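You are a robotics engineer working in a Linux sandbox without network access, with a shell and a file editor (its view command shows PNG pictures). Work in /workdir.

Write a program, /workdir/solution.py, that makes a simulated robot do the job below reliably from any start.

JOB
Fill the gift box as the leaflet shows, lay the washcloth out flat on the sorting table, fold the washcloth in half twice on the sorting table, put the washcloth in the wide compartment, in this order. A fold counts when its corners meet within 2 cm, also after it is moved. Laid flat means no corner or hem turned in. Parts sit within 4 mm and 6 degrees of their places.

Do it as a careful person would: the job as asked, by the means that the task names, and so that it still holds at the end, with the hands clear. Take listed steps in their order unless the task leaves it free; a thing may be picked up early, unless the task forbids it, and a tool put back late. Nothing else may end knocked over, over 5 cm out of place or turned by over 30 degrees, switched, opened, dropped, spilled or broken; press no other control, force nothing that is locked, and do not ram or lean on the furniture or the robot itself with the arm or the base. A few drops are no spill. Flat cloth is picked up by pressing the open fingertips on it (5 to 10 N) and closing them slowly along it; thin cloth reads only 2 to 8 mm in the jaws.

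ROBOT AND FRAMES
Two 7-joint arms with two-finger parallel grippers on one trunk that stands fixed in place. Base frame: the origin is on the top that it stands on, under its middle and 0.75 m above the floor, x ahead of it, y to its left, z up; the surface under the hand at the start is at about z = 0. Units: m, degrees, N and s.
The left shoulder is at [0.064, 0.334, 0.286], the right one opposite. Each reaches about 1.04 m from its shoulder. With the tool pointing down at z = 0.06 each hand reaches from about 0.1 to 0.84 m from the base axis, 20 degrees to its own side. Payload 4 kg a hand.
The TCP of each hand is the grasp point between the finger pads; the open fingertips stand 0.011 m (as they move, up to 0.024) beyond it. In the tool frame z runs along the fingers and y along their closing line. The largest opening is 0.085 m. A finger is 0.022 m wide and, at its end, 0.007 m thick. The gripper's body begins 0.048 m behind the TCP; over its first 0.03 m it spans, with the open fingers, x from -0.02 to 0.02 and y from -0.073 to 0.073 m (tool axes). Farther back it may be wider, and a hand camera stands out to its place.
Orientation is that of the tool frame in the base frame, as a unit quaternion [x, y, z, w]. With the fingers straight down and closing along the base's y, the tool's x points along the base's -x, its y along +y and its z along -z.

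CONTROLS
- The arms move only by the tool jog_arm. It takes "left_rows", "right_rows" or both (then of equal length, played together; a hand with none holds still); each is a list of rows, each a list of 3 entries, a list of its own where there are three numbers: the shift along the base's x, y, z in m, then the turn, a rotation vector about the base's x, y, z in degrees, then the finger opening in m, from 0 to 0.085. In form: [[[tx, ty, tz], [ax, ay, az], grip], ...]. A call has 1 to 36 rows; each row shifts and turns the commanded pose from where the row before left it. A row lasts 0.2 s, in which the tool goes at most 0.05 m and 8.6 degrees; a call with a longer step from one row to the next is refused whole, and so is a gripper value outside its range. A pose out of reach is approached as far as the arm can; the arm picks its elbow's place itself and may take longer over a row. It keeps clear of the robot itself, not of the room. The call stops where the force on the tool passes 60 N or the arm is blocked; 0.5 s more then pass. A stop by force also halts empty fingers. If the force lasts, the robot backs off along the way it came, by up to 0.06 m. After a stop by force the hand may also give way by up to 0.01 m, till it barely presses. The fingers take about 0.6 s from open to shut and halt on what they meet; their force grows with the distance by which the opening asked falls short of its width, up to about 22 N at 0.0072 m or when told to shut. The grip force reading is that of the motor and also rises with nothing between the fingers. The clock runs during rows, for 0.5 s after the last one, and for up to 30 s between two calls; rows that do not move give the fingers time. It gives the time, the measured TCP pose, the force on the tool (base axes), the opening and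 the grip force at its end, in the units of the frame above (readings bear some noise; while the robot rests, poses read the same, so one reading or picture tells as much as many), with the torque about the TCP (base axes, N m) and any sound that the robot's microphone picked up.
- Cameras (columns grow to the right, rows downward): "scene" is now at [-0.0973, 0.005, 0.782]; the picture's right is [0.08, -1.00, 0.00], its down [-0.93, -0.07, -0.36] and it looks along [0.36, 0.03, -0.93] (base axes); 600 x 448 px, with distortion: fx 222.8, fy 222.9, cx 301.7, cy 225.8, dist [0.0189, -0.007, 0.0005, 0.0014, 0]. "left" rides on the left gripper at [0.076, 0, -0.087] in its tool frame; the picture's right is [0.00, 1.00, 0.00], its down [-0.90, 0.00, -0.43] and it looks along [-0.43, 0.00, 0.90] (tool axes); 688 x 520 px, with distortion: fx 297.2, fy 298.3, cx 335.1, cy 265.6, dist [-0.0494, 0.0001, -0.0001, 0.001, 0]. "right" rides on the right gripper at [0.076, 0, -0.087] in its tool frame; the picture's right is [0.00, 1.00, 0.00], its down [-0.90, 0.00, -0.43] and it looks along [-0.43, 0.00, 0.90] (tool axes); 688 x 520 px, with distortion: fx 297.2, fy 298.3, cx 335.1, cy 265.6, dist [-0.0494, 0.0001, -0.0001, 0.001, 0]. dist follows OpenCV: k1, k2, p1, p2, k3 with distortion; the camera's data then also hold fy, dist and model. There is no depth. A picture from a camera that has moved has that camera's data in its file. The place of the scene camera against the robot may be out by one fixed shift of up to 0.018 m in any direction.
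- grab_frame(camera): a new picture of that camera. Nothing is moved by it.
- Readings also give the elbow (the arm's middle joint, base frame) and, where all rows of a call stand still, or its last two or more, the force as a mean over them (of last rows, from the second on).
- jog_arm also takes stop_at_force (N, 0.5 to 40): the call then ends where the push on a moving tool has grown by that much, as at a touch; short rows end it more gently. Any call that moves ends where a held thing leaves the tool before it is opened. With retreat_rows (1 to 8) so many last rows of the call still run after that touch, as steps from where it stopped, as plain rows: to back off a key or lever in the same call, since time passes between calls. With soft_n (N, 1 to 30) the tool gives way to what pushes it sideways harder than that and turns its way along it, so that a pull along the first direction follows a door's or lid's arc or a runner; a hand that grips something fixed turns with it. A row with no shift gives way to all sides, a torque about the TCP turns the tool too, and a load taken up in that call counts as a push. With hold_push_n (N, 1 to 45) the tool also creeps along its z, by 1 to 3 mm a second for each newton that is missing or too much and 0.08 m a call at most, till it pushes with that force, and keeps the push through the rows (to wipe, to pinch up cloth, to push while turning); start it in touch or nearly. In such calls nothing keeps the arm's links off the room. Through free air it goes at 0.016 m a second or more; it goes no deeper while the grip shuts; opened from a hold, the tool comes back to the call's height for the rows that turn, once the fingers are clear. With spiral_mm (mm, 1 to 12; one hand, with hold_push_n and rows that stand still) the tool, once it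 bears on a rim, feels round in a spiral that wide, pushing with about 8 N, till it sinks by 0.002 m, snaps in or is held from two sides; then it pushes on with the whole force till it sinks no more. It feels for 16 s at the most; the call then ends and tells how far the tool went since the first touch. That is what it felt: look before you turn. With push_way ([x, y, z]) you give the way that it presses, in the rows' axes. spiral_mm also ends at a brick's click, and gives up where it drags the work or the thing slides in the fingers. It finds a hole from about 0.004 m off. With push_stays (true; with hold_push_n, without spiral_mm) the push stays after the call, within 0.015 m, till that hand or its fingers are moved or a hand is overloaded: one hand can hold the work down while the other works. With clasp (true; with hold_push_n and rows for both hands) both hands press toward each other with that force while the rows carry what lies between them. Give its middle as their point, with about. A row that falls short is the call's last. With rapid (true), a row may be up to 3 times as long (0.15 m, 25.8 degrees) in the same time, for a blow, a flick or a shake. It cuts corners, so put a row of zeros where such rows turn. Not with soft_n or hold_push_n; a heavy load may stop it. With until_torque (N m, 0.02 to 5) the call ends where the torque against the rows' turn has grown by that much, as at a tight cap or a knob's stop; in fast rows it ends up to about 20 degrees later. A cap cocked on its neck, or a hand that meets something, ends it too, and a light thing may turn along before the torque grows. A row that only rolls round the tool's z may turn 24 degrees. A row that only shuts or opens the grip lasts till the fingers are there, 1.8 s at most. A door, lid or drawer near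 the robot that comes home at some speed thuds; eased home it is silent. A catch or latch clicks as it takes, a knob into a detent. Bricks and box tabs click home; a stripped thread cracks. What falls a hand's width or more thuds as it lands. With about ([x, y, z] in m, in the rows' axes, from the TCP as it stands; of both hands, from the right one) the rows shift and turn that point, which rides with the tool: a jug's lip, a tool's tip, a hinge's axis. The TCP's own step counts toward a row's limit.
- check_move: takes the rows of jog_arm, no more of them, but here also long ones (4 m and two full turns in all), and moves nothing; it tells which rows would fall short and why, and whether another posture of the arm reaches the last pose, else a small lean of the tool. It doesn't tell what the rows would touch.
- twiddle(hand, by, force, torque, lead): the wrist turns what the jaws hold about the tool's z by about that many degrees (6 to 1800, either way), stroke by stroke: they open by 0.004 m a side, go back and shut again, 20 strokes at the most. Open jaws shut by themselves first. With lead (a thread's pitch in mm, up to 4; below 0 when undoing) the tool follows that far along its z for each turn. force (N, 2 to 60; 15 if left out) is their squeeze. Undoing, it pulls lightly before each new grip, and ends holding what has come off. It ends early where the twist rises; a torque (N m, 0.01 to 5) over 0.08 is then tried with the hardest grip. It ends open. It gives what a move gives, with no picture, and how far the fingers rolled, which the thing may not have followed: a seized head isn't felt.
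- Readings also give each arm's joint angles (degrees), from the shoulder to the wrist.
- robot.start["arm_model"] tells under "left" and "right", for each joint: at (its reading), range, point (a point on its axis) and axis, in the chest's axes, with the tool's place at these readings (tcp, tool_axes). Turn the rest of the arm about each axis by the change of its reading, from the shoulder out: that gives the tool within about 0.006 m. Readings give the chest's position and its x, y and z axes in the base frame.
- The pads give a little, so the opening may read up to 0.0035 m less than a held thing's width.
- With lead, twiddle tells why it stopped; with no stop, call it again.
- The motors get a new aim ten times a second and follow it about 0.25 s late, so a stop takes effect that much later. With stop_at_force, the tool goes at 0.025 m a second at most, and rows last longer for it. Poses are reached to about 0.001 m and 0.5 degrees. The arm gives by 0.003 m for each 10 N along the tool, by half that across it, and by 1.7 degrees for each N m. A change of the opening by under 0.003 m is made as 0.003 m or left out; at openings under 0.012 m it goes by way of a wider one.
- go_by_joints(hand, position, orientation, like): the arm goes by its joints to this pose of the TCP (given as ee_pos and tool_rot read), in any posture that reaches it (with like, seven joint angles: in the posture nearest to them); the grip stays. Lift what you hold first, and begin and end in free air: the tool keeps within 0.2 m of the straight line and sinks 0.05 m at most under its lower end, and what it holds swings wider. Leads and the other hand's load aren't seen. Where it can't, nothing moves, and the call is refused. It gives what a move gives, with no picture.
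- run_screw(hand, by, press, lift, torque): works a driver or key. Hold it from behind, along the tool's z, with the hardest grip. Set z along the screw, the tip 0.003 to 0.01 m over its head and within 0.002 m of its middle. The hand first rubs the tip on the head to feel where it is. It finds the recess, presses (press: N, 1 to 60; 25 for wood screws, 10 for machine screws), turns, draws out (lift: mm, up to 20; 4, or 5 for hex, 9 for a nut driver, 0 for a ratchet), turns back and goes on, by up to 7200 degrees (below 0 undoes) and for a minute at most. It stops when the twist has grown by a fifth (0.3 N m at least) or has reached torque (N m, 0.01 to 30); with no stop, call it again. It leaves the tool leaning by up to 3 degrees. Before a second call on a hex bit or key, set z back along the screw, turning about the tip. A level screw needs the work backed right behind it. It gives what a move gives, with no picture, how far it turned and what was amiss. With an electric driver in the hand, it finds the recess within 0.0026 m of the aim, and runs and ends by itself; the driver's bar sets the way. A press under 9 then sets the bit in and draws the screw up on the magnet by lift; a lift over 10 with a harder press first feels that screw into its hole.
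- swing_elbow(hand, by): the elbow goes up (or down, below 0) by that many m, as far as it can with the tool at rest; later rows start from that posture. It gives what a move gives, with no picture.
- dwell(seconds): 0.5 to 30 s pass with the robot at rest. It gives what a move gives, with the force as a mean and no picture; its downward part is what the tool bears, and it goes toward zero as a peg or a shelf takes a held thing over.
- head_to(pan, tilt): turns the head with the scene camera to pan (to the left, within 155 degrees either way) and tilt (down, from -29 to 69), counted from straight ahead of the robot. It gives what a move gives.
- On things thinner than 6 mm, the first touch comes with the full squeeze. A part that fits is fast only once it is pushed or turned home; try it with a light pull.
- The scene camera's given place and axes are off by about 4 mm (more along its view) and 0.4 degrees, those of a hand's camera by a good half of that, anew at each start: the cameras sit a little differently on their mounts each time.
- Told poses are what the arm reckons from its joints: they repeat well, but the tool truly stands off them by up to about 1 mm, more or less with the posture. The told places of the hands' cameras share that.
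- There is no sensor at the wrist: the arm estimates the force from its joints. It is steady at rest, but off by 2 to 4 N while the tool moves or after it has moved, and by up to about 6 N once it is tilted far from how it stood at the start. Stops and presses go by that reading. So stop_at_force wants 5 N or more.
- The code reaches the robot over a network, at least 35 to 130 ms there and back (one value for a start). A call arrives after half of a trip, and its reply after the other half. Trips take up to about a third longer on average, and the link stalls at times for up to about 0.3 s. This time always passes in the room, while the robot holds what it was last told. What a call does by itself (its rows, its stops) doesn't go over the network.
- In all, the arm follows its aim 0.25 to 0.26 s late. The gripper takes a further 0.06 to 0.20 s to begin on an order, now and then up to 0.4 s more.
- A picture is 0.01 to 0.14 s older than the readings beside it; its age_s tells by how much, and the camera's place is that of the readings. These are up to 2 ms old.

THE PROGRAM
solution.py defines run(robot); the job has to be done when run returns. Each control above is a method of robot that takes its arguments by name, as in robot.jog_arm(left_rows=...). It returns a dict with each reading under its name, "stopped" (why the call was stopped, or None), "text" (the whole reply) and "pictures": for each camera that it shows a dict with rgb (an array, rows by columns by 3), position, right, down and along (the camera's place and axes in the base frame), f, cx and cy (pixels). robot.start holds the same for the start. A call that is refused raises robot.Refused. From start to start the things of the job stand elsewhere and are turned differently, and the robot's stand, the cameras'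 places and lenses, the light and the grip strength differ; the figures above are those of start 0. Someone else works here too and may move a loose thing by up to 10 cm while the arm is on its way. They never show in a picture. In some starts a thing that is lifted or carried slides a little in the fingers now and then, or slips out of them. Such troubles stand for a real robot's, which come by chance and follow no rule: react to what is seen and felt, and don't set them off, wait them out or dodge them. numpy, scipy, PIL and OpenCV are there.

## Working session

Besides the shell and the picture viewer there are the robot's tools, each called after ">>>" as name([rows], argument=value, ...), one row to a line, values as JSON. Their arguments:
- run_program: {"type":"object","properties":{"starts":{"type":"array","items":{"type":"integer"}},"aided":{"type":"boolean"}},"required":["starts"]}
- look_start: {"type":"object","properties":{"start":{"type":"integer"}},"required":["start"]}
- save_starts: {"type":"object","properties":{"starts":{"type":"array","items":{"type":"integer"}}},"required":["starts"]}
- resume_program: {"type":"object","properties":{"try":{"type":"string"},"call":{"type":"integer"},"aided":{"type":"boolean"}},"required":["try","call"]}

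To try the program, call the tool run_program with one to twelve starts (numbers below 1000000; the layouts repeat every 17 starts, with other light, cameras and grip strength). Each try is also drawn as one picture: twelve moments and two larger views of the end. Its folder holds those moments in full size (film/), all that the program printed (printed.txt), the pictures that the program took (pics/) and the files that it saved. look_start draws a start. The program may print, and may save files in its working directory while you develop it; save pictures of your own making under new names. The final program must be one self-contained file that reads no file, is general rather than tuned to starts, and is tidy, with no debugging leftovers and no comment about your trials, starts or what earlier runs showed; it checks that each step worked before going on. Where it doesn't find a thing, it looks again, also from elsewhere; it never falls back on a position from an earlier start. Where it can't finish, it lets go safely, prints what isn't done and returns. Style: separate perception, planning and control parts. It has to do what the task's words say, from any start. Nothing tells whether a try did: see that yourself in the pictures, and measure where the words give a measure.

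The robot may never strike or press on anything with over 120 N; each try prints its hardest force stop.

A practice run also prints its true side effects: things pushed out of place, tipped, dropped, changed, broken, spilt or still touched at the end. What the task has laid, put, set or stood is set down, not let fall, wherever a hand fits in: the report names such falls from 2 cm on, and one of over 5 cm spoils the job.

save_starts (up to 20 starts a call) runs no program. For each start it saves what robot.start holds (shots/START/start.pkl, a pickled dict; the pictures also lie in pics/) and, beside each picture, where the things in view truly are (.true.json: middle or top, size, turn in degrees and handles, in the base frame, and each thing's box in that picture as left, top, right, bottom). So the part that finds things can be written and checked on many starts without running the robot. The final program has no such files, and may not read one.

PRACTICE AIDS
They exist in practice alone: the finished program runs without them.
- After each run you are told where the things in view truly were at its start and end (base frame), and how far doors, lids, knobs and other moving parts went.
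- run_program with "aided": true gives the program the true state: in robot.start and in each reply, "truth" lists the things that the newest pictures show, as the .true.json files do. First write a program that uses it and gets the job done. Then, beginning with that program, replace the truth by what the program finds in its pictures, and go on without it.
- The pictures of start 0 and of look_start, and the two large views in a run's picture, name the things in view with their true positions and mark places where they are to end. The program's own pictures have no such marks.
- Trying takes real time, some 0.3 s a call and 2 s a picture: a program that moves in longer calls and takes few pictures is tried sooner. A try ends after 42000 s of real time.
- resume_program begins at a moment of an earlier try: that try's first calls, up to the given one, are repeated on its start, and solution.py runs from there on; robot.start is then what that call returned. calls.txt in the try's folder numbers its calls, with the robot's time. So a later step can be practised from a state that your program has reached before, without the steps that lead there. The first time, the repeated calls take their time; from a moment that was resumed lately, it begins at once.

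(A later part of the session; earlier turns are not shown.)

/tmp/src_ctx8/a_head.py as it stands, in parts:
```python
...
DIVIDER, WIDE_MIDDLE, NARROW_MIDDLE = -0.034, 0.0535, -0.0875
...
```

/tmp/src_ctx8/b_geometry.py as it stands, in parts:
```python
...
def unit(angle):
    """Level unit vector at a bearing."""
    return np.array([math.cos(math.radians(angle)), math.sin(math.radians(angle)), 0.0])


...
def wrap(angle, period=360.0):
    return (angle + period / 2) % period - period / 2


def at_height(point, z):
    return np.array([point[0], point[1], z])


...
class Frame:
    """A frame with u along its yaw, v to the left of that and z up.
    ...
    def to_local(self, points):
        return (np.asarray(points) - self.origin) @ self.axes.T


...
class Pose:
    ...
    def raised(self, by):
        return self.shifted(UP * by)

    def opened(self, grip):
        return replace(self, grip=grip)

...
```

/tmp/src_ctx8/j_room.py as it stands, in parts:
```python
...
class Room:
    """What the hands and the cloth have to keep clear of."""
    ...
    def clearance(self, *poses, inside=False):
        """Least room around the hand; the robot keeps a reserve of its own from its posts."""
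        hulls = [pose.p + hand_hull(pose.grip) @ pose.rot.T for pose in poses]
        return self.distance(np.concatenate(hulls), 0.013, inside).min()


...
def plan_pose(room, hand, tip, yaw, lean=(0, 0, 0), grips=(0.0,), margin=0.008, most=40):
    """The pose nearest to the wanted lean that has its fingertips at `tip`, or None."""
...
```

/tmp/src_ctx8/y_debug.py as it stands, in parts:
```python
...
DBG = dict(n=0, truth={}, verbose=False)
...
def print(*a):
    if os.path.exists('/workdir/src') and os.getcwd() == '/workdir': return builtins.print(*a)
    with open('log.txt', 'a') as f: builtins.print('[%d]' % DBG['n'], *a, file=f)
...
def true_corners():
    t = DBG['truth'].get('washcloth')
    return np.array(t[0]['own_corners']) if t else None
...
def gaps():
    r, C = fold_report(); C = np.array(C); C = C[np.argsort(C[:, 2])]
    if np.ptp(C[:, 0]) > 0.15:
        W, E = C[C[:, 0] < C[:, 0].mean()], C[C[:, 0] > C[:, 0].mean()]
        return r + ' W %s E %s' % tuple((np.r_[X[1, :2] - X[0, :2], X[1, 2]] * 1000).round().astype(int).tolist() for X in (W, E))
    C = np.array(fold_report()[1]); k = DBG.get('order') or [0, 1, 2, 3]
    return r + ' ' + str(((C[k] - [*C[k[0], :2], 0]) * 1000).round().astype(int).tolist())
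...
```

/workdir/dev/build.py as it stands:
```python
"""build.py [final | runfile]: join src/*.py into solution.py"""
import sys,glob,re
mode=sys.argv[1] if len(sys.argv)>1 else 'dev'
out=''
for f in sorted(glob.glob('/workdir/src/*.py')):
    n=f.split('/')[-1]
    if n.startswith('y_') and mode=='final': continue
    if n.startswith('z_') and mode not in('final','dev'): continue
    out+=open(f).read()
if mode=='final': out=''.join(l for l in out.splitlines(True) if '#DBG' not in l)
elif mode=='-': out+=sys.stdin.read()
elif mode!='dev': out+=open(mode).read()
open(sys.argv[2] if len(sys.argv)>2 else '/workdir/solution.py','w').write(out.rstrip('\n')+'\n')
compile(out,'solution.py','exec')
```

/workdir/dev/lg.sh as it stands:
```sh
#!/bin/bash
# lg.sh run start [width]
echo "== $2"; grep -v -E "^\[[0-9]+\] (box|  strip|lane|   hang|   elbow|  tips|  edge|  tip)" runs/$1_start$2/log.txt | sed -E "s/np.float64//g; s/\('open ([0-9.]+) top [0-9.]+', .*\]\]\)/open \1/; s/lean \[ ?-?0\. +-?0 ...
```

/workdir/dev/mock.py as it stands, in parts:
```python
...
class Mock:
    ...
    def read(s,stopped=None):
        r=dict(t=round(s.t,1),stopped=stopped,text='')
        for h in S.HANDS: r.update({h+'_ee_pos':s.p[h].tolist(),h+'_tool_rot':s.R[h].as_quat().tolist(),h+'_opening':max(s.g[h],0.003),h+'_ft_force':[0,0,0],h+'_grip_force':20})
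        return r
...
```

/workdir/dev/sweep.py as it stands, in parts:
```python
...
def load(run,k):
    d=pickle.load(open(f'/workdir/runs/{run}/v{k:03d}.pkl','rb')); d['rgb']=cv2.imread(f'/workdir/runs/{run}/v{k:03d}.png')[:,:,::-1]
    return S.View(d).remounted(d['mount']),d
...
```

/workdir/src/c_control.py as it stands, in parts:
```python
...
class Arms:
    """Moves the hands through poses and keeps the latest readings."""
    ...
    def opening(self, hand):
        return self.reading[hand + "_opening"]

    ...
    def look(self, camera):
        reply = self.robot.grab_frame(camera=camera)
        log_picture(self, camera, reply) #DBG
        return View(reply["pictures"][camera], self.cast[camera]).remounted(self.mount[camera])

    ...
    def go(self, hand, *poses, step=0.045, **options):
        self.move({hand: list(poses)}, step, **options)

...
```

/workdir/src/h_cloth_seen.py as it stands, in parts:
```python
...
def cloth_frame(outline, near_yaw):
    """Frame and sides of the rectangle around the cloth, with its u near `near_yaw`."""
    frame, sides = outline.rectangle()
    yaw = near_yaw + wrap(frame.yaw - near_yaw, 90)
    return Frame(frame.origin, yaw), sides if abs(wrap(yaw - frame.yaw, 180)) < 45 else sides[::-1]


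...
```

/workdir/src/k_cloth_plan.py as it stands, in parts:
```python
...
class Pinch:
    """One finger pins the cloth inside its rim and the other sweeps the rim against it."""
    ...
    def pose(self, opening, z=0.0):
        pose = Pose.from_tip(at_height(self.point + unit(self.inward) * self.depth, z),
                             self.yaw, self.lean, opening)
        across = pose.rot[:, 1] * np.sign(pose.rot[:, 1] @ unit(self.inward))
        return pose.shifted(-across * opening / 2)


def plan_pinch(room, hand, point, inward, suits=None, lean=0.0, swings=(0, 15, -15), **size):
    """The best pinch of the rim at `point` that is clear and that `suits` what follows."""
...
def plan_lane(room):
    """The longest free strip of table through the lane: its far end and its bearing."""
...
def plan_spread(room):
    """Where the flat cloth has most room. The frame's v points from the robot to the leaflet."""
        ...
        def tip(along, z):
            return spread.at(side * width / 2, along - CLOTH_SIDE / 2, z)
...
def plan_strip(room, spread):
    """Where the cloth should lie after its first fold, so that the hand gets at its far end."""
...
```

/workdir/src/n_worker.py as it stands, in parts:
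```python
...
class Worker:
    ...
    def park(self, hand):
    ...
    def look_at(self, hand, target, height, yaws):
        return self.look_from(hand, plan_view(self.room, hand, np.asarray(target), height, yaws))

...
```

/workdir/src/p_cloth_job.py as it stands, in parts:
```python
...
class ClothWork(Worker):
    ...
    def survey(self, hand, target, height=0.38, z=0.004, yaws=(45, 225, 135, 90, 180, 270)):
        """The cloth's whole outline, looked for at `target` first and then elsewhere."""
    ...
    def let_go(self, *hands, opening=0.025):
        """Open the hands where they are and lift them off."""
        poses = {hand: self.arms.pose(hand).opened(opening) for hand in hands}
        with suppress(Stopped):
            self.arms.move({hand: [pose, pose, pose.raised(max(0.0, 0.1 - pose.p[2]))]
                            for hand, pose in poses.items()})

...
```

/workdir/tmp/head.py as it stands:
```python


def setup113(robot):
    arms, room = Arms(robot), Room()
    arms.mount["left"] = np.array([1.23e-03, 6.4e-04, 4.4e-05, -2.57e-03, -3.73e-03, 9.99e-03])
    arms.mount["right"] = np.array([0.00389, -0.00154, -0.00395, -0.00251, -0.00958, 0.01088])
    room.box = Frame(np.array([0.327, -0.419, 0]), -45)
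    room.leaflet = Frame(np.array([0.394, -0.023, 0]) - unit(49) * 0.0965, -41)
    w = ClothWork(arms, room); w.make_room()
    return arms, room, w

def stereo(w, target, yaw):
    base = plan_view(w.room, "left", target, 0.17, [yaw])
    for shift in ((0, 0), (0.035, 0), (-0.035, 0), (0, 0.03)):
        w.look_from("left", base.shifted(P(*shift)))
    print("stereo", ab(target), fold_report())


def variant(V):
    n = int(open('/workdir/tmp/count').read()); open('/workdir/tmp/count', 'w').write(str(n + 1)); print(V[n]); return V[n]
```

>>> run_program(starts=[121,122,123,124,125,126,127,128,129,130,131,132], aided=true)

```text
start 121: the program ran to its end; ended at 595 s after 307 calls; force stops 0; side effects: none; picture: runs/065_start121/film.png
truly, at the start (base frame, m): long strip middle [0.531, -0.516, 0.028], turned -45.0 degrees; short strip middle [0.46, -0.587, 0.028], turned -45.0 degrees; short strip middle [0.495, -0.551, 0.028], turned -45.0 degrees; pink jar middle [0.418, -0.633, 0.04], turned -7.0 degrees; yellow jar middle [0.42, -0.769, 0.04], turned -88.0 degrees; green jar middle [0.365, -0.58, 0.04], turned -32.0 degrees; purple jar middle [0.311, -0.633, 0.04], turned -107.0 degrees; orange jar middle [0.475, -0.717, 0.04], turned 19.0 degrees; blue jar middle [0.364, -0.686, 0.04], turned -82.0 degrees; washcloth middle [0.06, -0.143, 0.022], its own corners [[0.095, -0.177, 0.003], [0.057, -0.065, 0.007], [0.008, -0.168, 0.035], [0.061, -0.25, 0.003]], 28% lying open; sorting table top [0.327, -0.224, 0.0], turned -45.0 degrees; wide compartment top [0.33, -0.417, 0.01], turned -45.0 degrees; gift box middle [0.292, -0.455, 0.031], turned -45.0 degrees; gift board middle [0.371, -0.534, 0.01], turned -45.0 degrees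; gift leaflet middle [0.392, -0.066, 0.133], turned -60.0 degrees; teal t-shirt middle [0.571, -0.824, 0.037], its own corners (two of the hem, then the upper outer ends) [[0.627, -0.88, 0.002], [0.567, -0.836, 0.001], [0.603, -0.723, 0.001], [0.551, -0.92, 0.001]], the middle of its top edge [0.521, -0.755, 0.005], 19% lying open
truly, at the end (base frame, m): long strip middle [0.531, -0.516, 0.028], turned -45.0 degrees; short strip middle [0.46, -0.587, 0.028], turned -45.0 degrees; short strip middle [0.495, -0.551, 0.028], turned -45.0 degrees; green jar middle [0.365, -0.58, 0.04], turned -32.0 degrees; washcloth middle [0.33, -0.42, 0.022], its own corners [[0.234, -0.413, 0.022], [0.241, -0.411, 0.013], [0.254, -0.42, 0.04], [0.242, -0.406, 0.029]], 27% lying open; sorting table top [0.327, -0.224, 0.0], turned -45.0 degrees; wide compartment top [0.33, -0.417, 0.01], turned -45.0 degrees; gift box middle [0.292, -0.455, 0.031], turned -45.0 degrees; gift board middle [0.371, -0.534, 0.01], turned -45.0 degrees; gift leaflet middle [0.421, -0.045, 0.133], turned -56.0 degrees

start 122: the program ran to its end; ended at 847 s after 442 calls; force stops 0; side effects: none; picture: runs/065_start122/film.png
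truly, at the start (base frame, m): long strip middle [0.495, -0.481, 0.028], turned -45.0 degrees; short strip middle [0.424, -0.552, 0.028], turned -45.0 degrees; short strip middle [0.46, -0.516, 0.028], turned -45.0 degrees; pink jar middle [0.383, -0.598, 0.04], turned -7.0 degrees; yellow jar middle [0.367, -0.757, 0.038], turned -60.0 degrees; green jar middle [0.33, -0.544, 0.04], turned -32.0 degrees; purple jar middle [0.276, -0.598, 0.04], turned -107.0 degrees; orange jar middle [0.436, -0.651, 0.04], turned 18.0 degrees; blue jar middle [0.329, -0.651, 0.04], turned -82.0 degrees; washcloth middle [-0.035, -0.178, 0.021], its own corners [[0.001, -0.212, 0.003], [-0.044, -0.108, 0.005], [-0.097, -0.195, 0.03], [-0.029, -0.287, 0.003]], 28% lying open; sorting table top [0.292, -0.189, 0.0], turned -45.0 degrees; wide compartment top [0.295, -0.381, 0.01], turned -45.0 degrees; gift leaflet middle [0.433, -0.083, 0.133], turned -54.0 degrees; teal t-shirt middle [0.536, -0.788, 0.037], its own corners (two of the hem, then the upper outer ends) [[0.591, -0.845, 0.002], [0.532, -0.801, 0.001], [0.567, -0.688, 0.001], [0.515, -0.885, 0.001]], the middle of its top edge [0.486, -0.72, 0.005], 19% lying open; gift board middle [0.336, -0.499, 0.01], turned -45.0 degrees; gift box middle [0.257, -0.419, 0.031], turned -45.0 degrees
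truly, at the end (base frame, m): long strip middle [0.495, -0.481, 0.028], turned -45.0 degrees; short strip middle [0.424, -0.552, 0.028], turned -45.0 degrees; short strip middle [0.46, -0.516, 0.028], turned -45.0 degrees; pink jar middle [0.383, -0.598, 0.04], turned -7.0 degrees; green jar middle [0.33, -0.544, 0.04], turned -32.0 degrees; purple jar middle [0.276, -0.598, 0.04], turned -107.0 degrees; orange jar middle [0.436, -0.651, 0.04], turned 18.0 degrees; blue jar middle [0.329, -0.651, 0.04], turned -82.0 degrees; washcloth middle [0.301, -0.389, 0.023], its own corners [[0.215, -0.403, 0.034], [0.218, -0.384, 0.013], [0.212, -0.394, 0.015], [0.207, -0.381, 0.017]], 26% lying open; sorting table top [0.292, -0.189, 0.0], turned -45.0 degrees; wide compartment top [0.295, -0.381, 0.01], turned -45.0 degrees; gift box middle [0.257, -0.419, 0.031], turned -45.0 degrees; gift board middle [0.336, -0.499, 0.01], turned -45.0 degrees; gift leaflet middle [0.435, -0.081, 0.133], turned -54.0 degrees

start 123: the program ran to its end; ended at 424 s after 227 calls; force stops 0; side effects: none; picture: runs/065_start123/film.png
truly, at the start (base frame, m): long strip middle [0.495, -0.481, 0.028], turned -45.0 degrees; short strip middle [0.424, -0.552, 0.028], turned -45.0 degrees; short strip middle [0.46, -0.516, 0.028], turned -45.0 degrees; pink jar middle [0.383, -0.598, 0.04], turned -7.0 degrees; yellow jar middle [0.382, -0.704, 0.04], turned -57.0 degrees; green jar middle [0.33, -0.544, 0.04], turned -32.0 degrees; purple jar middle [0.255, -0.61, 0.04], turned -39.0 degrees; orange jar middle [0.436, -0.651, 0.04], turned 18.0 degrees; blue jar middle [0.329, -0.651, 0.04], turned -82.0 degrees; washcloth middle [0.009, -0.158, 0.021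], its own corners [[0.045, -0.189, 0.003], [-0.006, -0.085, 0.007], [-0.056, -0.184, 0.033], [0.035, -0.26, 0.003]], 28% lying open; sorting table top [0.292, -0.189, 0.0], turned -45.0 degrees; wide compartment top [0.295, -0.381, 0.01], turned -45.0 degrees; gift leaflet middle [0.394, -0.053, 0.133], turned -59.0 degrees; gift box middle [0.257, -0.419, 0.031], turned -45.0 degrees; gift board middle [0.336, -0.499, 0.01], turned -45.0 degrees
truly, at the end (base frame, m): long strip middle [0.495, -0.481, 0.028], turned -45.0 degrees; short strip middle [0.424, -0.552, 0.028], turned -45.0 degrees; short strip middle [0.46, -0.516, 0.028], turned -45.0 degrees; pink jar middle [0.383, -0.598, 0.04], turned -8.0 degrees; green jar middle [0.33, -0.544, 0.04], turned -33.0 degrees; orange jar middle [0.436, -0.651, 0.04], turned 17.0 degrees; washcloth middle [0.294, -0.386, 0.023], its own corners [[0.209, -0.363, 0.025], [0.218, -0.375, 0.036], [0.197, -0.391, 0.014], [0.201, -0.382, 0.021]], 28% lying open; sorting table top [0.292, -0.189, 0.0], turned -45.0 degrees; wide compartment top [0.295, -0.381, 0.01], turned -45.0 degrees; gift box middle [0.257, -0.419, 0.031], turned -45.0 degrees; gift board middle [0.336, -0.499, 0.01], turned -45.0 degrees; gift leaflet middle [0.415, -0.036, 0.133], turned -57.0 degrees

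start 124: the program ran to its end; ended at 871 s after 442 calls; force stops 0; side effects: none; picture: runs/065_start124/film.png
truly, at the start (base frame, m): long strip middle [0.566, -0.481, 0.028], turned -45.0 degrees; short strip middle [0.495, -0.551, 0.028], turned -45.0 degrees; short strip middle [0.531, -0.516, 0.028], turned -45.0 degrees; pink jar middle [0.453, -0.597, 0.04], turned -7.0 degrees; yellow jar middle [0.438, -0.725, 0.04], turned 116.0 degrees; green jar middle [0.4, -0.544, 0.04], turned -32.0 degrees; purple jar middle [0.347, -0.598, 0.04], turned -107.0 degrees; orange jar middle [0.507, -0.65, 0.04], turned 18.0 degrees; blue jar middle [0.4, -0.651, 0.04], turned -82.0 degrees; washcloth middle [0.15, -0.116, 0.02], its own corners [[0.182, -0.159, 0.003], [0.171, -0.043, 0.003], [0.082, -0.111, 0.027], [0.125, -0.224, 0.003]], 32% lying open; sorting table top [0.362, -0.189, 0.0], turned -45.0 degrees; wide compartment top [0.365, -0.381, 0.01], turned -45.0 degrees; gift leaflet middle [0.398, -0.02, 0.133], turned -28.0 degrees; gift board middle [0.407, -0.498, 0.01], turned -45.0 degrees; gift box middle [0.328, -0.419, 0.031], turned -45.0 degrees
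truly, at the end (base frame, m): long strip middle [0.566, -0.481, 0.028], turned -45.0 degrees; short strip middle [0.495, -0.551, 0.028], turned -45.0 degrees; short strip middle [0.531, -0.516, 0.028], turned -45.0 degrees; pink jar middle [0.453, -0.597, 0.04], turned -7.0 degrees; green jar middle [0.4, -0.544, 0.04], turned -32.0 degrees; purple jar middle [0.347, -0.598, 0.04], turned -107.0 degrees; orange jar middle [0.507, -0.65, 0.04], turned 18.0 degrees; blue jar middle [0.4, -0.651, 0.04], turned -82.0 degrees; washcloth middle [0.364, -0.384, 0.022], its own corners [[0.289, -0.393, 0.035], [0.274, -0.386, 0.013], [0.265, -0.396, 0.014], [0.276, -0.381, 0.026]], 28% lying open; sorting table top [0.362, -0.189, 0.0], turned -45.0 degrees; wide compartment top [0.365, -0.381, 0.01], turned -45.0 degrees; gift box middle [0.328, -0.419, 0.031], turned -45.0 degrees; gift board middle [0.407, -0.498, 0.01], turned -45.0 degrees; gift leaflet middle [0.409, -0.006, 0.133], turned -31.0 degrees

start 125: the program ran to its end; ended at 243 s after 131 calls; force stops 0; side effects: none; picture: runs/065_start125/film.png
truly, at the start (base frame, m): long strip middle [0.566, -0.481, 0.028], turned -45.0 degrees; short strip middle [0.495, -0.551, 0.028], turned -45.0 degrees; short strip middle [0.531, -0.516, 0.028], turned -45.0 degrees; pink jar middle [0.453, -0.597, 0.04], turned -7.0 degrees; yellow jar middle [0.468, -0.716, 0.04], turned 130.0 degrees; green jar middle [0.4, -0.544, 0.04], turned -32.0 degrees; purple jar middle [0.347, -0.598, 0.04], turned -107.0 degrees; orange jar middle [0.507, -0.65, 0.04], turned 18.0 degrees; blue jar middle [0.4, -0.651, 0.04], turned -82.0 degrees; washcloth middle [0.132, -0.18, 0.022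], its own corners [[0.159, -0.218, 0.003], [0.134, -0.101, 0.007], [0.063, -0.196, 0.032], [0.135, -0.285, 0.003]], 27% lying open; sorting table top [0.362, -0.189, 0.0], turned -45.0 degrees; wide compartment top [0.365, -0.381, 0.01], turned -45.0 degrees; gift leaflet middle [0.423, -0.079, 0.133], turned -38.0 degrees; gift board middle [0.407, -0.498, 0.01], turned -45.0 degrees; gift box middle [0.328, -0.419, 0.031], turned -45.0 degrees
truly, at the end (base frame, m): long strip middle [0.566, -0.481, 0.028], turned -45.0 degrees; short strip middle [0.495, -0.551, 0.028], turned -45.0 degrees; short strip middle [0.531, -0.516, 0.028], turned -45.0 degrees; pink jar middle [0.453, -0.597, 0.04], turned -7.0 degrees; green jar middle [0.4, -0.544, 0.04], turned -32.0 degrees; purple jar middle [0.347, -0.598, 0.04], turned -107.0 degrees; orange jar middle [0.507, -0.65, 0.04], turned 18.0 degrees; washcloth middle [0.363, -0.382, 0.022], its own corners [[0.273, -0.381, 0.019], [0.27, -0.385, 0.013], [0.285, -0.396, 0.04], [0.274, -0.387, 0.022]], 27% lying open; sorting table top [0.362, -0.189, 0.0], turned -45.0 degrees; wide compartment top [0.365, -0.381, 0.01], turned -45.0 degrees; gift box middle [0.328, -0.419, 0.031], turned -45.0 degrees; gift board middle [0.407, -0.498, 0.01], turned -45.0 degrees; gift leaflet middle [0.443, -0.062, 0.133], turned -42.0 degrees

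start 126: the program ran to its end; ended at 686 s after 350 calls; force stops 0; side effects: none; picture: runs/065_start126/film.png
truly, at the start (base frame, m): long strip middle [0.566, -0.481, 0.028], turned -45.0 degrees; short strip middle [0.495, -0.551, 0.028], turned -45.0 degrees; short strip middle [0.531, -0.516, 0.028], turned -45.0 degrees; pink jar middle [0.453, -0.597, 0.04], turned -7.0 degrees; yellow jar middle [0.448, -0.744, 0.04], turned 92.0 degrees; green jar middle [0.4, -0.544, 0.04], turned -32.0 degrees; purple jar middle [0.347, -0.598, 0.04], turned -107.0 degrees; orange jar middle [0.52, -0.681, 0.04], turned 13.0 degrees; blue jar middle [0.4, -0.651, 0.04], turned -82.0 degrees; washcloth middle [0.102, -0.163, 0.021], its own corners [[0.138, -0.197, 0.003], [0.088, -0.089, 0.007], [0.032, -0.189, 0.031], [0.129, -0.264, 0.003]], 28% lying open; sorting table top [0.362, -0.189, 0.0], turned -45.0 degrees; wide compartment top [0.365, -0.381, 0.01], turned -45.0 degrees; gift leaflet middle [0.497, -0.071, 0.133], turned -33.0 degrees; gift box middle [0.328, -0.419, 0.031], turned -45.0 degrees; gift board middle [0.407, -0.498, 0.01], turned -45.0 degrees
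truly, at the end (base frame, m): long strip middle [0.566, -0.481, 0.028], turned -45.0 degrees; short strip middle [0.495, -0.551, 0.028], turned -45.0 degrees; short strip middle [0.531, -0.516, 0.028], turned -45.0 degrees; pink jar middle [0.453, -0.597, 0.04], turned -7.0 degrees; green jar middle [0.4, -0.544, 0.04], turned -32.0 degrees; purple jar middle [0.347, -0.598, 0.04], turned -107.0 degrees; orange jar middle [0.52, -0.681, 0.04], turned 13.0 degrees; blue jar middle [0.4, -0.651, 0.04], turned -82.0 degrees; washcloth middle [0.368, -0.389, 0.023], its own corners [[0.276, -0.384, 0.017], [0.274, -0.38, 0.021], [0.284, -0.397, 0.03], [0.284, -0.387, 0.013]], 27% lying open; sorting table top [0.362, -0.189, 0.0], turned -45.0 degrees; wide compartment top [0.365, -0.381, 0.01], turned -45.0 degrees; gift box middle [0.328, -0.419, 0.031], turned -45.0 degrees; gift board middle [0.407, -0.498, 0.01], turned -45.0 degrees; gift leaflet middle [0.497, -0.071, 0.133], turned -33.0 degrees

start 127: the program ran to its end; ended at 221 s after 127 calls; force stops 0; side effects: none; picture: runs/065_start127/film.png
truly, at the start (base frame, m): long strip middle [0.566, -0.481, 0.028], turned -45.0 degrees; short strip middle [0.495, -0.552, 0.028], turned -45.0 degrees; short strip middle [0.53, -0.516, 0.028], turned -45.0 degrees; pink jar middle [0.453, -0.598, 0.04], turned -7.0 degrees; yellow jar middle [0.453, -0.704, 0.04], turned -57.0 degrees; green jar middle [0.4, -0.544, 0.04], turned -32.0 degrees; purple jar middle [0.346, -0.598, 0.04], turned -107.0 degrees; orange jar middle [0.506, -0.651, 0.04], turned 18.0 degrees; blue jar middle [0.4, -0.651, 0.04], turned -82.0 degrees; washcloth middle [0.035, -0.143, 0.021],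 its own corners [[0.072, -0.173, 0.003], [0.021, -0.069, 0.006], [-0.032, -0.168, 0.031], [0.06, -0.244, 0.003]], 29% lying open; sorting table top [0.362, -0.189, 0.0], turned -45.0 degrees; wide compartment top [0.365, -0.381, 0.01], turned -45.0 degrees; gift leaflet middle [0.406, -0.056, 0.133], turned -34.0 degrees; gift box middle [0.327, -0.419, 0.031], turned -45.0 degrees; gift board middle [0.407, -0.499, 0.01], turned -45.0 degrees
truly, at the end (base frame, m): long strip middle [0.566, -0.481, 0.028], turned -45.0 degrees; short strip middle [0.495, -0.552, 0.028], turned -45.0 degrees; short strip middle [0.53, -0.516, 0.028], turned -45.0 degrees; pink jar middle [0.453, -0.598, 0.04], turned -8.0 degrees; green jar middle [0.4, -0.544, 0.04], turned -33.0 degrees; washcloth middle [0.369, -0.386, 0.022], its own corners [[0.278, -0.382, 0.022], [0.283, -0.385, 0.015], [0.286, -0.389, 0.038], [0.279, -0.374, 0.022]], 27% lying open; sorting table top [0.362, -0.189, 0.0], turned -45.0 degrees; wide compartment top [0.365, -0.381, 0.01], turned -45.0 degrees; gift box middle [0.327, -0.419, 0.031], turned -45.0 degrees; gift board middle [0.407, -0.499, 0.01], turned -45.0 degrees; gift leaflet middle [0.424, -0.036, 0.133], turned -38.0 degrees

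start 128: the program ran to its end; ended at 611 s after 325 calls; force stops 0; side effects: none; picture: runs/065_start128/film.png
truly, at the start (base frame, m): long strip middle [0.566, -0.481, 0.028], turned -45.0 degrees; short strip middle [0.495, -0.551, 0.028], turned -45.0 degrees; short strip middle [0.531, -0.516, 0.028], turned -45.0 degrees; pink jar middle [0.453, -0.597, 0.04], turned -7.0 degrees; yellow jar middle [0.484, -0.734, 0.038], turned 150.0 degrees; green jar middle [0.4, -0.544, 0.04], turned -32.0 degrees; purple jar middle [0.347, -0.598, 0.04], turned -107.0 degrees; orange jar middle [0.507, -0.65, 0.04], turned 18.0 degrees; blue jar middle [0.4, -0.651, 0.04], turned -82.0 degrees; washcloth middle [0.15, -0.12, 0.019], its own corners [[0.178, -0.162, 0.003], [0.169, -0.047, 0.003], [0.058, -0.013, 0.023], [0.115, -0.224, 0.003]], 36% lying open; sorting table top [0.362, -0.189, 0.0], turned -45.0 degrees; wide compartment top [0.365, -0.381, 0.01], turned -45.0 degrees; gift leaflet middle [0.383, -0.046, 0.133], turned -49.0 degrees; gift box middle [0.328, -0.419, 0.031], turned -45.0 degrees; gift board middle [0.407, -0.498, 0.01], turned -45.0 degrees
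truly, at the end (base frame, m): long strip middle [0.566, -0.481, 0.028], turned -45.0 degrees; short strip middle [0.495, -0.551, 0.028], turned -45.0 degrees; short strip middle [0.531, -0.516, 0.028], turned -45.0 degrees; green jar middle [0.4, -0.544, 0.04], turned -32.0 degrees; washcloth middle [0.368, -0.379, 0.023], its own corners [[0.277, -0.375, 0.013], [0.278, -0.37, 0.021], [0.277, -0.363, 0.028], [0.289, -0.373, 0.04]], 26% lying open; sorting table top [0.362, -0.189, 0.0], turned -45.0 degrees; wide compartment top [0.365, -0.381, 0.01], turned -45.0 degrees; gift box middle [0.328, -0.419, 0.031], turned -45.0 degrees; gift board middle [0.407, -0.498, 0.01], turned -45.0 degrees; gift leaflet middle [0.405, -0.025, 0.133], turned -49.0 degrees

start 129: the program ran to its end; ended at 1220 s after 618 calls; force stops 0; side effects: none; picture: runs/065_start129/film.png
truly, at the start (base frame, m): long strip middle [0.566, -0.481, 0.028], turned -45.0 degrees; short strip middle [0.495, -0.552, 0.028], turned -45.0 degrees; short strip middle [0.53, -0.516, 0.028], turned -45.0 degrees; pink jar middle [0.453, -0.598, 0.04], turned -7.0 degrees; yellow jar middle [0.43, -0.751, 0.037], turned -131.0 degrees; green jar middle [0.401, -0.532, 0.04], turned 62.0 degrees; purple jar middle [0.346, -0.598, 0.04], turned -107.0 degrees; orange jar middle [0.525, -0.646, 0.04], turned -172.0 degrees; blue jar middle [0.4, -0.651, 0.04], turned -82.0 degrees; washcloth middle [0.131, -0.104, 0.022], its own corners [[0.163, -0.136, 0.003], [0.133, -0.027, 0.007], [0.06, -0.112, 0.032], [0.133, -0.212, 0.003]], 28% lying open; sorting table top [0.362, -0.189, 0.0], turned -45.0 degrees; wide compartment top [0.365, -0.381, 0.01], turned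 -45.0 degrees; gift leaflet middle [0.436, -0.08, 0.133], turned -58.0 degrees; gift board middle [0.407, -0.499, 0.01], turned -45.0 degrees; gift box middle [0.327, -0.419, 0.031], turned -45.0 degrees
truly, at the end (base frame, m): long strip middle [0.566, -0.481, 0.028], turned -45.0 degrees; short strip middle [0.495, -0.552, 0.028], turned -45.0 degrees; short strip middle [0.53, -0.516, 0.028], turned -45.0 degrees; pink jar middle [0.453, -0.598, 0.04], turned -7.0 degrees; yellow jar middle [0.43, -0.751, 0.037], turned -131.0 degrees; green jar middle [0.401, -0.532, 0.04], turned 62.0 degrees; purple jar middle [0.346, -0.598, 0.04], turned -107.0 degrees; orange jar middle [0.525, -0.646, 0.04], turned -172.0 degrees; blue jar middle [0.4, -0.651, 0.04], turned -82.0 degrees; washcloth middle [0.203, -0.148, 0.013], its own corners [[0.105, -0.114, 0.004], [0.271, -0.23, 0.003], [0.112, -0.103, 0.019], [0.11, -0.132, 0.006]], 33% lying open; sorting table top [0.362, -0.189, 0.0], turned -45.0 degrees; wide compartment top [0.365, -0.381, 0.01], turned -45.0 degrees; gift leaflet middle [0.436, -0.08, 0.133], turned -58.0 degrees; gift box middle [0.327, -0.419, 0.031], turned -45.0 degrees; left drawer of the table middle [0.027, -0.1, -0.095], slid to 0.0 (shut 0.0, open 0.31); gift board middle [0.407, -0.499, 0.01], turned -45.0 degrees
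truly, parts that move: left drawer of the table slides from 0 (shut) to 310 (open) mm: 0 at the start, 0 to 0 on the way, 0 at the end

start 130: the program ran to its end; ended at 358 s after 195 calls; force stops 0; side effects: none; picture: runs/065_start130/film.png
truly, at the start (base frame, m): long strip middle [0.566, -0.481, 0.028], turned -45.0 degrees; short strip middle [0.495, -0.551, 0.028], turned -45.0 degrees; short strip middle [0.531, -0.516, 0.028], turned -45.0 degrees; pink jar middle [0.453, -0.597, 0.04], turned -7.0 degrees; yellow jar middle [0.453, -0.704, 0.04], turned -57.0 degrees; green jar middle [0.4, -0.544, 0.04], turned -32.0 degrees; purple jar middle [0.347, -0.598, 0.04], turned -107.0 degrees; orange jar middle [0.525, -0.655, 0.04], turned -140.0 degrees; blue jar middle [0.4, -0.651, 0.04], turned -82.0 degrees; washcloth middle [0.112, -0.118, 0.021], its own corners [[0.148, -0.15, 0.003], [0.105, -0.043, 0.007], [0.041, -0.136, 0.032], [0.122, -0.224, 0.003]], 28% lying open; sorting table top [0.362, -0.189, 0.0], turned -45.0 degrees; wide compartment top [0.365, -0.381, 0.01], turned -45.0 degrees; gift leaflet middle [0.394, -0.023, 0.133], turned -41.0 degrees; gift board middle [0.407, -0.498, 0.01], turned -45.0 degrees; gift box middle [0.328, -0.419, 0.031], turned -45.0 degrees; teal t-shirt middle [0.607, -0.788, 0.037], its own corners (two of the hem, then the upper outer ends) [[0.662, -0.845, 0.002], [0.603, -0.801, 0.001], [0.638, -0.688, 0.001], [0.586, -0.885, 0.001]], the middle of its top edge [0.557, -0.72, 0.005], 19% lying open
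truly, at the end (base frame, m): long strip middle [0.566, -0.481, 0.028], turned -45.0 degrees; short strip middle [0.495, -0.551, 0.028], turned -45.0 degrees; short strip middle [0.531, -0.516, 0.028], turned -45.0 degrees; green jar middle [0.4, -0.544, 0.04], turned -32.0 degrees; washcloth middle [0.369, -0.391, 0.023], its own corners [[0.281, -0.404, 0.015], [0.286, -0.385, 0.013], [0.284, -0.396, 0.04], [0.275, -0.379, 0.018]], 27% lying open; sorting table top [0.362, -0.189, 0.0], turned -45.0 degrees; wide compartment top [0.365, -0.381, 0.01], turned -45.0 degrees; gift box middle [0.328, -0.419, 0.031], turned -45.0 degrees; gift board middle [0.407, -0.498, 0.01], turned -45.0 degrees; gift leaflet middle [0.395, -0.023, 0.133], turned -41.0 degrees

start 131: the program ran to its end; ended at 1227 s after 642 calls; force stops 0; side effects: none; picture: runs/065_start131/film.png
truly, at the start (base frame, m): long strip middle [0.566, -0.481, 0.028], turned -45.0 degrees; short strip middle [0.495, -0.552, 0.028], turned -45.0 degrees; short strip middle [0.53, -0.516, 0.028], turned -45.0 degrees; pink jar middle [0.453, -0.598, 0.04], turned -7.0 degrees; yellow jar middle [0.443, -0.74, 0.04], turned 160.0 degrees; green jar middle [0.4, -0.544, 0.04], turned -32.0 degrees; purple jar middle [0.346, -0.598, 0.04], turned -107.0 degrees; orange jar middle [0.506, -0.651, 0.04], turned 18.0 degrees; blue jar middle [0.4, -0.651, 0.04], turned -82.0 degrees; washcloth middle [0.127, -0.142, 0.024], its own corners [[0.15, -0.178, 0.003], [0.137, -0.063, 0.009], [0.148, -0.159, 0.062], [0.085, -0.244, 0.003]], 25% lying open; sorting table top [0.362, -0.189, 0.0], turned -45.0 degrees; wide compartment top [0.365, -0.381, 0.01], turned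 -45.0 degrees; gift leaflet middle [0.398, -0.046, 0.133], turned -53.0 degrees; gift board middle [0.407, -0.499, 0.01], turned -45.0 degrees; teal t-shirt middle [0.606, -0.788, 0.037], its own corners (two of the hem, then the upper outer ends) [[0.662, -0.845, 0.002], [0.602, -0.801, 0.001], [0.638, -0.688, 0.001], [0.586, -0.885, 0.001]], the middle of its top edge [0.556, -0.72, 0.005], 19% lying open; gift box middle [0.327, -0.419, 0.031], turned -45.0 degrees
truly, at the end (base frame, m): long strip middle [0.566, -0.481, 0.028], turned -45.0 degrees; short strip middle [0.495, -0.552, 0.028], turned -45.0 degrees; short strip middle [0.53, -0.516, 0.028], turned -45.0 degrees; pink jar middle [0.453, -0.598, 0.04], turned -7.0 degrees; green jar middle [0.4, -0.544, 0.04], turned -32.0 degrees; purple jar middle [0.346, -0.598, 0.04], turned -107.0 degrees; orange jar middle [0.506, -0.651, 0.04], turned 18.0 degrees; blue jar middle [0.4, -0.651, 0.04], turned -82.0 degrees; washcloth middle [0.192, -0.134, 0.009], its own corners [[0.288, -0.258, 0.035], [0.167, -0.034, 0.029], [0.05, -0.048, 0.003], [0.201, -0.269, 0.003]], 50% lying open; sorting table top [0.362, -0.189, 0.0], turned -45.0 degrees; wide compartment top [0.365, -0.381, 0.01], turned -45.0 degrees; gift box middle [0.327, -0.419, 0.031], turned -45.0 degrees; gift leaflet middle [0.411, -0.036, 0.133], turned -52.0 degrees; gift board middle [0.407, -0.499, 0.01], turned -45.0 degrees

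start 132: the program ran to its end; ended at 1242 s after 601 calls; force stops 0; side effects: none; picture: runs/065_start132/film.png
truly, at the start (base frame, m): long strip middle [0.566, -0.481, 0.028], turned -45.0 degrees; short strip middle [0.495, -0.551, 0.028], turned -45.0 degrees; short strip middle [0.531, -0.516, 0.028], turned -45.0 degrees; pink jar middle [0.453, -0.597, 0.04], turned -7.0 degrees; yellow jar middle [0.463, -0.733, 0.04], turned 175.0 degrees; green jar middle [0.4, -0.544, 0.04], turned -32.0 degrees; purple jar middle [0.347, -0.598, 0.04], turned -107.0 degrees; orange jar middle [0.507, -0.65, 0.04], turned 18.0 degrees; blue jar middle [0.4, -0.651, 0.04], turned -82.0 degrees; washcloth middle [0.051, -0.156, 0.02], its own corners [[0.089, -0.192, 0.003], [0.041, -0.083, 0.004], [-0.072, -0.096, 0.009], [0.063, -0.267, 0.003]], 34% lying open; sorting table top [0.362, -0.189, 0.0], turned -45.0 degrees; wide compartment top [0.365, -0.381, 0.01], turned -45.0 degrees; gift leaflet middle [0.384, -0.025, 0.133], turned -39.0 degrees; gift box middle [0.328, -0.419, 0.031], turned -45.0 degrees; gift board middle [0.407, -0.498, 0.01], turned -45.0 degrees
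truly, at the end (base frame, m): long strip middle [0.566, -0.481, 0.028], turned -45.0 degrees; short strip middle [0.495, -0.551, 0.028], turned -45.0 degrees; short strip middle [0.531, -0.516, 0.028], turned -45.0 degrees; pink jar middle [0.453, -0.597, 0.04], turned -7.0 degrees; green jar middle [0.4, -0.544, 0.04], turned -32.0 degrees; purple jar middle [0.347, -0.598, 0.04], turned -107.0 degrees; orange jar middle [0.507, -0.65, 0.04], turned 18.0 degrees; blue jar middle [0.4, -0.651, 0.04], turned -82.0 degrees; washcloth middle [0.172, -0.12, 0.007], its own corners [[0.275, -0.241, 0.003], [0.038, -0.134, 0.003], [0.024, -0.06, 0.003], [0.213, -0.248, 0.007]], 57% lying open; sorting table top [0.362, -0.189, 0.0], turned -45.0 degrees; wide compartment top [0.365, -0.381, 0.01], turned -45.0 degrees; gift leaflet middle [0.405, -0.007, 0.133], turned -43.0 degrees; gift box middle [0.328, -0.419, 0.031], turned -45.0 degrees; gift board middle [0.407, -0.498, 0.01], turned -45.0 degrees
```

```bash
cd /workdir; for s in 121 122 123 124 125 126 127 128 129 130 131 132; do echo "== $s"; grep -E "FOLD|STOWED|Folding|FAILED|CRASH" runs/065_start$s/log.txt | sed -E "s/ +/ /g; s/area [0-9.]+ //; s/gap3d [0-9.]+ //; s/top [0-9.]+ //" | cut -c1-150; done; cat runs/065_start*/log.txt | grep "Flattening" | sed -E 's/^\[[0-9]+\] //' | cut -c1-100 | sort | uniq -c | sort -rn
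```

```text
== 121
[54] FOLD rect [0.2768 0.1354] xy 0.016 W [-5, 3, 16] E [-14, -7, 20]
[58] FOLD rect [0.1422 0.1401] xy 0.019 [[0, 0, 3], [-6, 1, 9], [-14, 10, 16], [-1, 19, 29]]
[60] STOWED xy 0.022 [[0, 0, 13], [-4, -7, 22], [-3, 4, 29], [16, 3, 40]] [-0.066, -0.006, 0.013]
== 122
[53] Folding starts over: the corner to fold onto is not in sight
[80] FOLD rect [0.2755 0.1352] xy 0.013 W [-5, -3, 8] E [-13, 1, 24]
[84] FOLD rect [0.1417 0.1327] xy 0.012 [[0, 0, 3], [-3, -3, 7], [-11, 2, 9], [1, 1, 26]]
[86] STOWED xy 0.023 [[0, 0, 13], [3, -12, 15], [-10, -6, 17], [11, -16, 34]] [-0.052, -0.002, 0.013]
== 123
[43] FOLD rect [0.2762 0.1352] xy 0.017 W [-7, 8, 13] E [-15, -8, 13]
[47] FOLD rect [0.1416 0.1519] xy 0.026 [[0, 0, 5], [-6, 8, 10], [-15, 21, 16], [-2, 25, 27]]
[49] STOWED xy 0.030 [[0, 0, 14], [-4, 9, 21], [-12, 28, 25], [3, 26, 36]] [-0.062, -0.023, 0.014]
== 124
[78] FOLD rect [0.2751 0.1347] xy 0.018 W [-11, -2, 8] E [-11, -14, 16]
[82] FOLD rect [0.1395 0.1359] xy 0.018 [[0, 0, 3], [-10, -1, 7], [-9, 2, 15], [2, 13, 25]]
[84] STOWED xy 0.024 [[0, 0, 13], [0, -14, 14], [-2, 5, 26], [15, 5, 35]] [-0.061, -0.015, 0.013]
== 125
[24] FOLD rect [0.2762 0.1352] xy 0.019 W [-7, 5, 15] E [-17, -8, 22]
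[28] FOLD rect [0.1402 0.1365] xy 0.014 [[0, 0, 3], [-10, 5, 7], [-11, 4, 13], [0, 13, 30]]
[30] STOWED xy 0.020 [[0, 0, 13], [-1, 5, 19], [4, 1, 22], [19, 3, 40]] [-0.065, -0.017, 0.013]
== 126
[48] Folding starts over: no room to carry the cloth
[66] FOLD rect [0.2763 0.1359] xy 0.015 W [-2, -6, 10] E [-13, -7, 22]
[70] FOLD rect [0.1382 0.1328] xy 0.012 [[0, 0, 3], [-3, -5, 7], [-6, -6, 11], [2, 3, 23]]
[72] STOWED xy 0.021 [[0, 0, 13], [-7, -3, 17], [-12, -2, 21], [8, -7, 30]] [-0.052, -0.007, 0.013]
== 127
[24] FOLD rect [0.2755 0.134 ] xy 0.013 W [-3, 0, 17] E [-13, -3, 21]
[28] FOLD rect [0.1409 0.137 ] xy 0.013 [[0, 0, 5], [-3, -1, 10], [-10, 4, 12], [2, 8, 28]]
[30] STOWED xy 0.016 [[0, 0, 15], [-5, -2, 22], [-10, 5, 22], [5, -1, 38]] [-0.056, -0.007, 0.015]
== 128
[58] FOLD rect [0.2759 0.1356] xy 0.016 W [-5, 7, 14] E [-14, -7, 8]
[62] FOLD rect [0.1428 0.1332] xy 0.014 [[0, 0, 3], [-5, 5, 10], [-12, 5, 18], [1, 9, 29]]
[64] STOWED xy 0.015 [[0, 0, 13], [-3, 4, 21], [-8, 8, 28], [7, 10, 40]] [-0.067, -0.004, 0.013]
== 129
[60] Folding starts over: no room to carry the cloth
[115] FOLD rect [0.2755 0.1352] xy 0.019 W [-7, 0, 7] E [-15, -12, 14]
[119] CRASH Traceback (most recent call last):
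 print(" FOLD rect", np.round(sides, 4), "area %.4f" % outline.area, gaps()) #DBG
== 130
[36] FOLD rect [0.2773 0.1349] xy 0.011 W [-1, -5, 9] E [-11, -3, 22]
[40] FOLD rect [0.1409 0.1357] xy 0.011 [[0, 0, 3], [-1, -5, 8], [-8, -1, 8], [2, 3, 28]]
[42] STOWED xy 0.026 [[0, 0, 13], [10, -17, 15], [-12, -4, 18], [7, -9, 40]] [-0.053, -0.004, 0.013]
== 131
[62] Folding starts over: the left arm fell short
[87] Folding starts over: stopped in row 4 (left hand): the arm was blocked (arm near the robot's body); the commanded pose is now the measured one
[119] Folding starts over: no room to carry the cloth
[119] FAILED the washcloth is not folded and packed
== 132
[50] Folding starts over: the left arm fell short
[78] Folding starts over: no room to carry the cloth
[112] Folding starts over: no room to carry the cloth
[112] FAILED the washcloth is not folded and packed
      8 Flattening starts over: the right arm fell short
      7 Flattening starts over: no side corner landed in the open
      6 Flattening starts over: no corner came free
      4 Flattening starts over: the left arm fell short
      3 Flattening starts over: the cloth slipped out of the fingers
      3 Flattening starts over: no corner of the cloth is in sight
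      2 Flattening starts over: stopped in row 13 (left hand): the held thing left the tool; the commanded p
      1 Flattening starts over: stopped in row 8 (left hand): the held thing left the tool; the commanded po
      1 Flattening starts over: stopped in row 19 (right hand): the held thing left the tool; the commanded 
      1 Flattening starts over: stopped in row 18 (left hand): the held thing left the tool; the commanded p
      1 Flattening starts over: stopped in row 17 (right hand): the held thing left the tool; the commanded 
      1 Flattening starts over: stopped in row 15 (left hand): the held thing left the tool; the commanded p
      1 Flattening starts over: stopped in row 12 (right hand): the held thing left the tool; the commanded 
      1 Flattening starts over: stopped in row 10 (right hand): the held thing left the tool; the commanded 
      1 Flattening starts over: stopped in row 10 (left hand): the held thing left the tool; the commanded p
```

```bash
cd /workdir && cat >> tmp/head.py <<'EOF'


def setup_from(robot, run, upto=10 ** 6):
    import glob
    arms, room, T = Arms(robot), Room(), {}
    for f in sorted(glob.glob('/workdir/runs/%s/v*.pkl' % run))[:upto]:
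        p = pickle.load(open(f, 'rb'))
        arms.mount[p['camera']], arms.cast[p['camera']] = p['mount'], p['cast']
        for t in p['truth'] or []: T[t['name']] = t
    L, B = T['gift leaflet'], T['gift box']
    room.leaflet = Frame(at_height(L['centre'], 0) - unit(L['yaw'] + 90) * 0.0965, L['yaw'])
    room.box = Frame(at_height(B['centre'], 0), B['yaw'])
    w = ClothWork(arms, room)
    w.lane, w.spread = plan_lane(room), plan_spread(room); w.strip = plan_strip(room, w.spread)
    return arms, room, w

def order_by_height():
    C = true_corners(); b, t = int(C[:, 2].argmin()), int(C[:, 2].argmax())
    if (t - b) % 4 == 1: DBG['order'] = [b, (b - 1) % 4, (b + 2) % 4, t]
    elif (t - b) % 4 == 3: DBG['order'] = [b, (b + 1) % 4, (b + 2) % 4, t]
    else: print("order?", C.tolist())
EOF
cat > tmp/r7.py <<'EOF'

BASE = dict(d=0.045, lean=15, aside=0.0, lift=((0, 0.05), (0, 0.11), (0.03, 0.17)),
            path=[(-0.1, 0.165), (-0.07, 0.15), (-0.055, 0.125), (-0.02, 0.09), (0.003, 0.05), (0.014, 0.025), (0.02, 0.02), (0.034, 0.02)], unpinch=True)
def stow_x(w, outline, V):
    arms, room, box = w.arms, w.room, w.room.box
    pad, sides = cloth_frame(outline, w.strip.yaw); w.park("left")
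    pinch = plan_pinch(room, "right", pad.at(sides[0] / 2, V["aside"]), pad.yaw + 180, None, V["lean"], (0,), depth=V["d"], opening=V["d"] + 0.014, height=0.05)
    pinch = w.pinch("right", pinch, corner=False)
    def rep(t): arms.look("right"); print(t, gaps().split("top")[1][6:], "z %.4f op %.4f" % (arms.pose("right").tip[2], arms.opening("right")))
    rep("pinched")
    start = arms.pose("right").tip; yaw = pinch.yaw + wrap(box.yaw - pad.yaw)
    def at(tip, yaw, lean): return plan_pose(room, "right", tip, yaw, lean, margin=-1)
    arms.go("right", *[at(at_height(start, z) + unit(pad.yaw) * u, pinch.yaw, pinch.lean) for u, z in V["lift"]], step=0.02)
    rep("up")
    lean = -unit(box.yaw) * V["lean"]
    poses = [at(box.at(u + 0.045 - V["d"], WIDE_MIDDLE + V["aside"], z), yaw, lean) for u, z in V["path"]]
    print("yaw %.0f" % pinch.yaw, "room", [round(float(room.clearance(p, inside=True)), 3) for p in poses[-3:]], round(room.clearance(poses[-1].opened(0.04), inside=True), 3))
    arms.go("right", *poses[:3], step=0.02)
    arms.go("right", *poses[3:], step=0.012)
    rep("down")
    if V["unpinch"]:
        last = poses[-1]; d = Pinch(last.tip + unit(box.yaw) * V["d"], box.yaw + 180, last.yaw, last.lean, V["d"])
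        ps = [d.pose(o, last.tip[2] + 0.25 * o) for o in (0.02, 0.03, 0.036, 0.036)]
        arms.go("right", *ps, ps[-1].raised(0.03), ps[-1].raised(0.09))
    else: w.let_go("right", opening=0.04)
    w.look_at("right", box.at(0, WIDE_MIDDLE), 0.25, (45, 135, 225))
    print("  STOWED", gaps(), np.round(box.to_local(true_corners()[DBG["order"][0]]), 3).tolist())

def run(robot):
    V = BASE | variant(eval(open('/workdir/tmp/jobs').read()))
    arms, room, w = setup_from(robot, V["run"])
    try:
        w.park("right"); o = w.survey("left", w.strip.at(0.05, 0.065), 0.26, 0.02); order_by_height(); print("table", gaps())
        stow_x(w, o, V)
    except Exception:
        import traceback; print('CRASH', traceback.format_exc())
EOF
echo 0 > tmp/count; echo '[dict(run="065_start125"), dict(run="065_start125", aside=-0.03), dict(run="065_start130"), dict(run="065_start130", aside=-0.03)]' > tmp/jobs
cat tmp/head.py tmp/r7.py | python3 dev/build.py -
cat > dev/callof.sh <<'EOF'
#!/bin/bash
# callof.sh rundir pictureNo : the call number of the n-th grab_frame
grep grab_frame /workdir/runs/$1/calls.txt | sed -n "$2p"
EOF
chmod +x dev/callof.sh; dev/callof.sh 065_start125 28; dev/callof.sh 065_start130 40; dev/callof.sh 065_start127 28; dev/callof.sh 065_start127 19;  dev/lg.sh 065 129 | tail -8
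```

```text
111 207.7 s grab_frame
175 323.9 s grab_frame
107 188.7 s grab_frame
80 153.1 s grab_frame
 return r + ' W %s E %s' % tuple((np.r_[X[1, :2] - X[0, :2], X[1, 2]] * 1000).round().astype(int).tolist() for X in (W, E))
 ~~~~~^^^^^^^^^^^^^^^^^^^^^^^^^^^^^^^^^^^^^^^^^^^^^^^^^^^^^^^^^^^^^^^^^^^^^^^^^^^^^^^^^^^^^^^^^^^
 File "solution.py", line 2215, in <genexpr>
 return r + ' W %s E %s' % tuple((np.r_[X[1, :2] - X[0, :2], X[1, 2]] * 1000).round().astype(int).tolist() for X in (W, E))
 ~^^^^^^^
IndexError: index 1 is out of bounds for axis 0 with size 1

[119] end 1220.2
```

>>> resume_program(try="065_start125", call=111, aided=true)

```text
start 125: the program ran to its end; ended at 239 s after 17 calls; force stops 0; side effects: none; picture: runs/066_start125/film.png
truly, at the start (base frame, m): long strip middle [0.566, -0.481, 0.028], turned -45.0 degrees; short strip middle [0.495, -0.551, 0.028], turned -45.0 degrees; short strip middle [0.531, -0.516, 0.028], turned -45.0 degrees; pink jar middle [0.453, -0.597, 0.04], turned -7.0 degrees; yellow jar middle [0.468, -0.716, 0.04], turned 130.0 degrees; green jar middle [0.4, -0.544, 0.04], turned -32.0 degrees; purple jar middle [0.347, -0.598, 0.04], turned -107.0 degrees; orange jar middle [0.507, -0.65, 0.04], turned 18.0 degrees; blue jar middle [0.4, -0.651, 0.04], turned -82.0 degrees; washcloth middle [0.132, -0.18, 0.022], its own corners [[0.159, -0.218, 0.003], [0.134, -0.101, 0.007], [0.063, -0.196, 0.032], [0.135, -0.285, 0.003]], 27% lying open; sorting table top [0.362, -0.189, 0.0], turned -45.0 degrees; wide compartment top [0.365, -0.381, 0.01], turned -45.0 degrees; gift leaflet middle [0.423, -0.079, 0.133], turned -38.0 degrees; gift board middle [0.407, -0.498, 0.01],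 turned -45.0 degrees; gift box middle [0.328, -0.419, 0.031], turned -45.0 degrees
truly, at the end (base frame, m): long strip middle [0.567, -0.482, 0.028], turned -45.0 degrees; short strip middle [0.496, -0.552, 0.028], turned -45.0 degrees; short strip middle [0.531, -0.517, 0.028], turned -45.0 degrees; pink jar middle [0.454, -0.598, 0.04], turned -8.0 degrees; yellow jar middle [0.468, -0.717, 0.04], turned 130.0 degrees; green jar middle [0.401, -0.545, 0.04], turned -33.0 degrees; purple jar middle [0.347, -0.599, 0.04], turned -108.0 degrees; orange jar middle [0.507, -0.651, 0.04], turned 17.0 degrees; blue jar middle [0.4, -0.652, 0.04], turned -83.0 degrees; washcloth middle [0.359, -0.381, 0.022], its own corners [[0.26, -0.385, 0.02], [0.263, -0.388, 0.013], [0.286, -0.393, 0.039], [0.273, -0.382, 0.025]], 27% lying open; sorting table top [0.362, -0.189, 0.0], turned -45.0 degrees; wide compartment top [0.367, -0.383, 0.01], turned -45.0 degrees; gift box middle [0.329, -0.421, 0.031], turned -45.0 degrees; gift board middle [0.408, -0.499, 0.01], turned -45.0 degrees; gift leaflet middle [0.443, -0.062, 0.133], turned -42.0 degrees
truly, parts that move: right drawer of the table slides from 0 (shut) to 310 (open) mm: 0 at the start, 0 to 0 on the way, 0 at the end; left drawer of the table slides from 0 (shut) to 310 (open) mm: 0 at the start, 0 to 0 on the way, 0 at the end; brown mailer left front ear turns from 90 (shut) to 0 (open) degrees: -0 at the start, -0 to -0 on the way, -0 at the end; brown mailer front wall turns from 90 (shut) to 0 (open) degrees: 0 at the start, 0 to 0 on the way, 0 at the end; brown mailer right front ear turns from 90 (shut) to 0 (open) degrees: -0 at the start, -0 to -0 on the way, -0 at the end
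```

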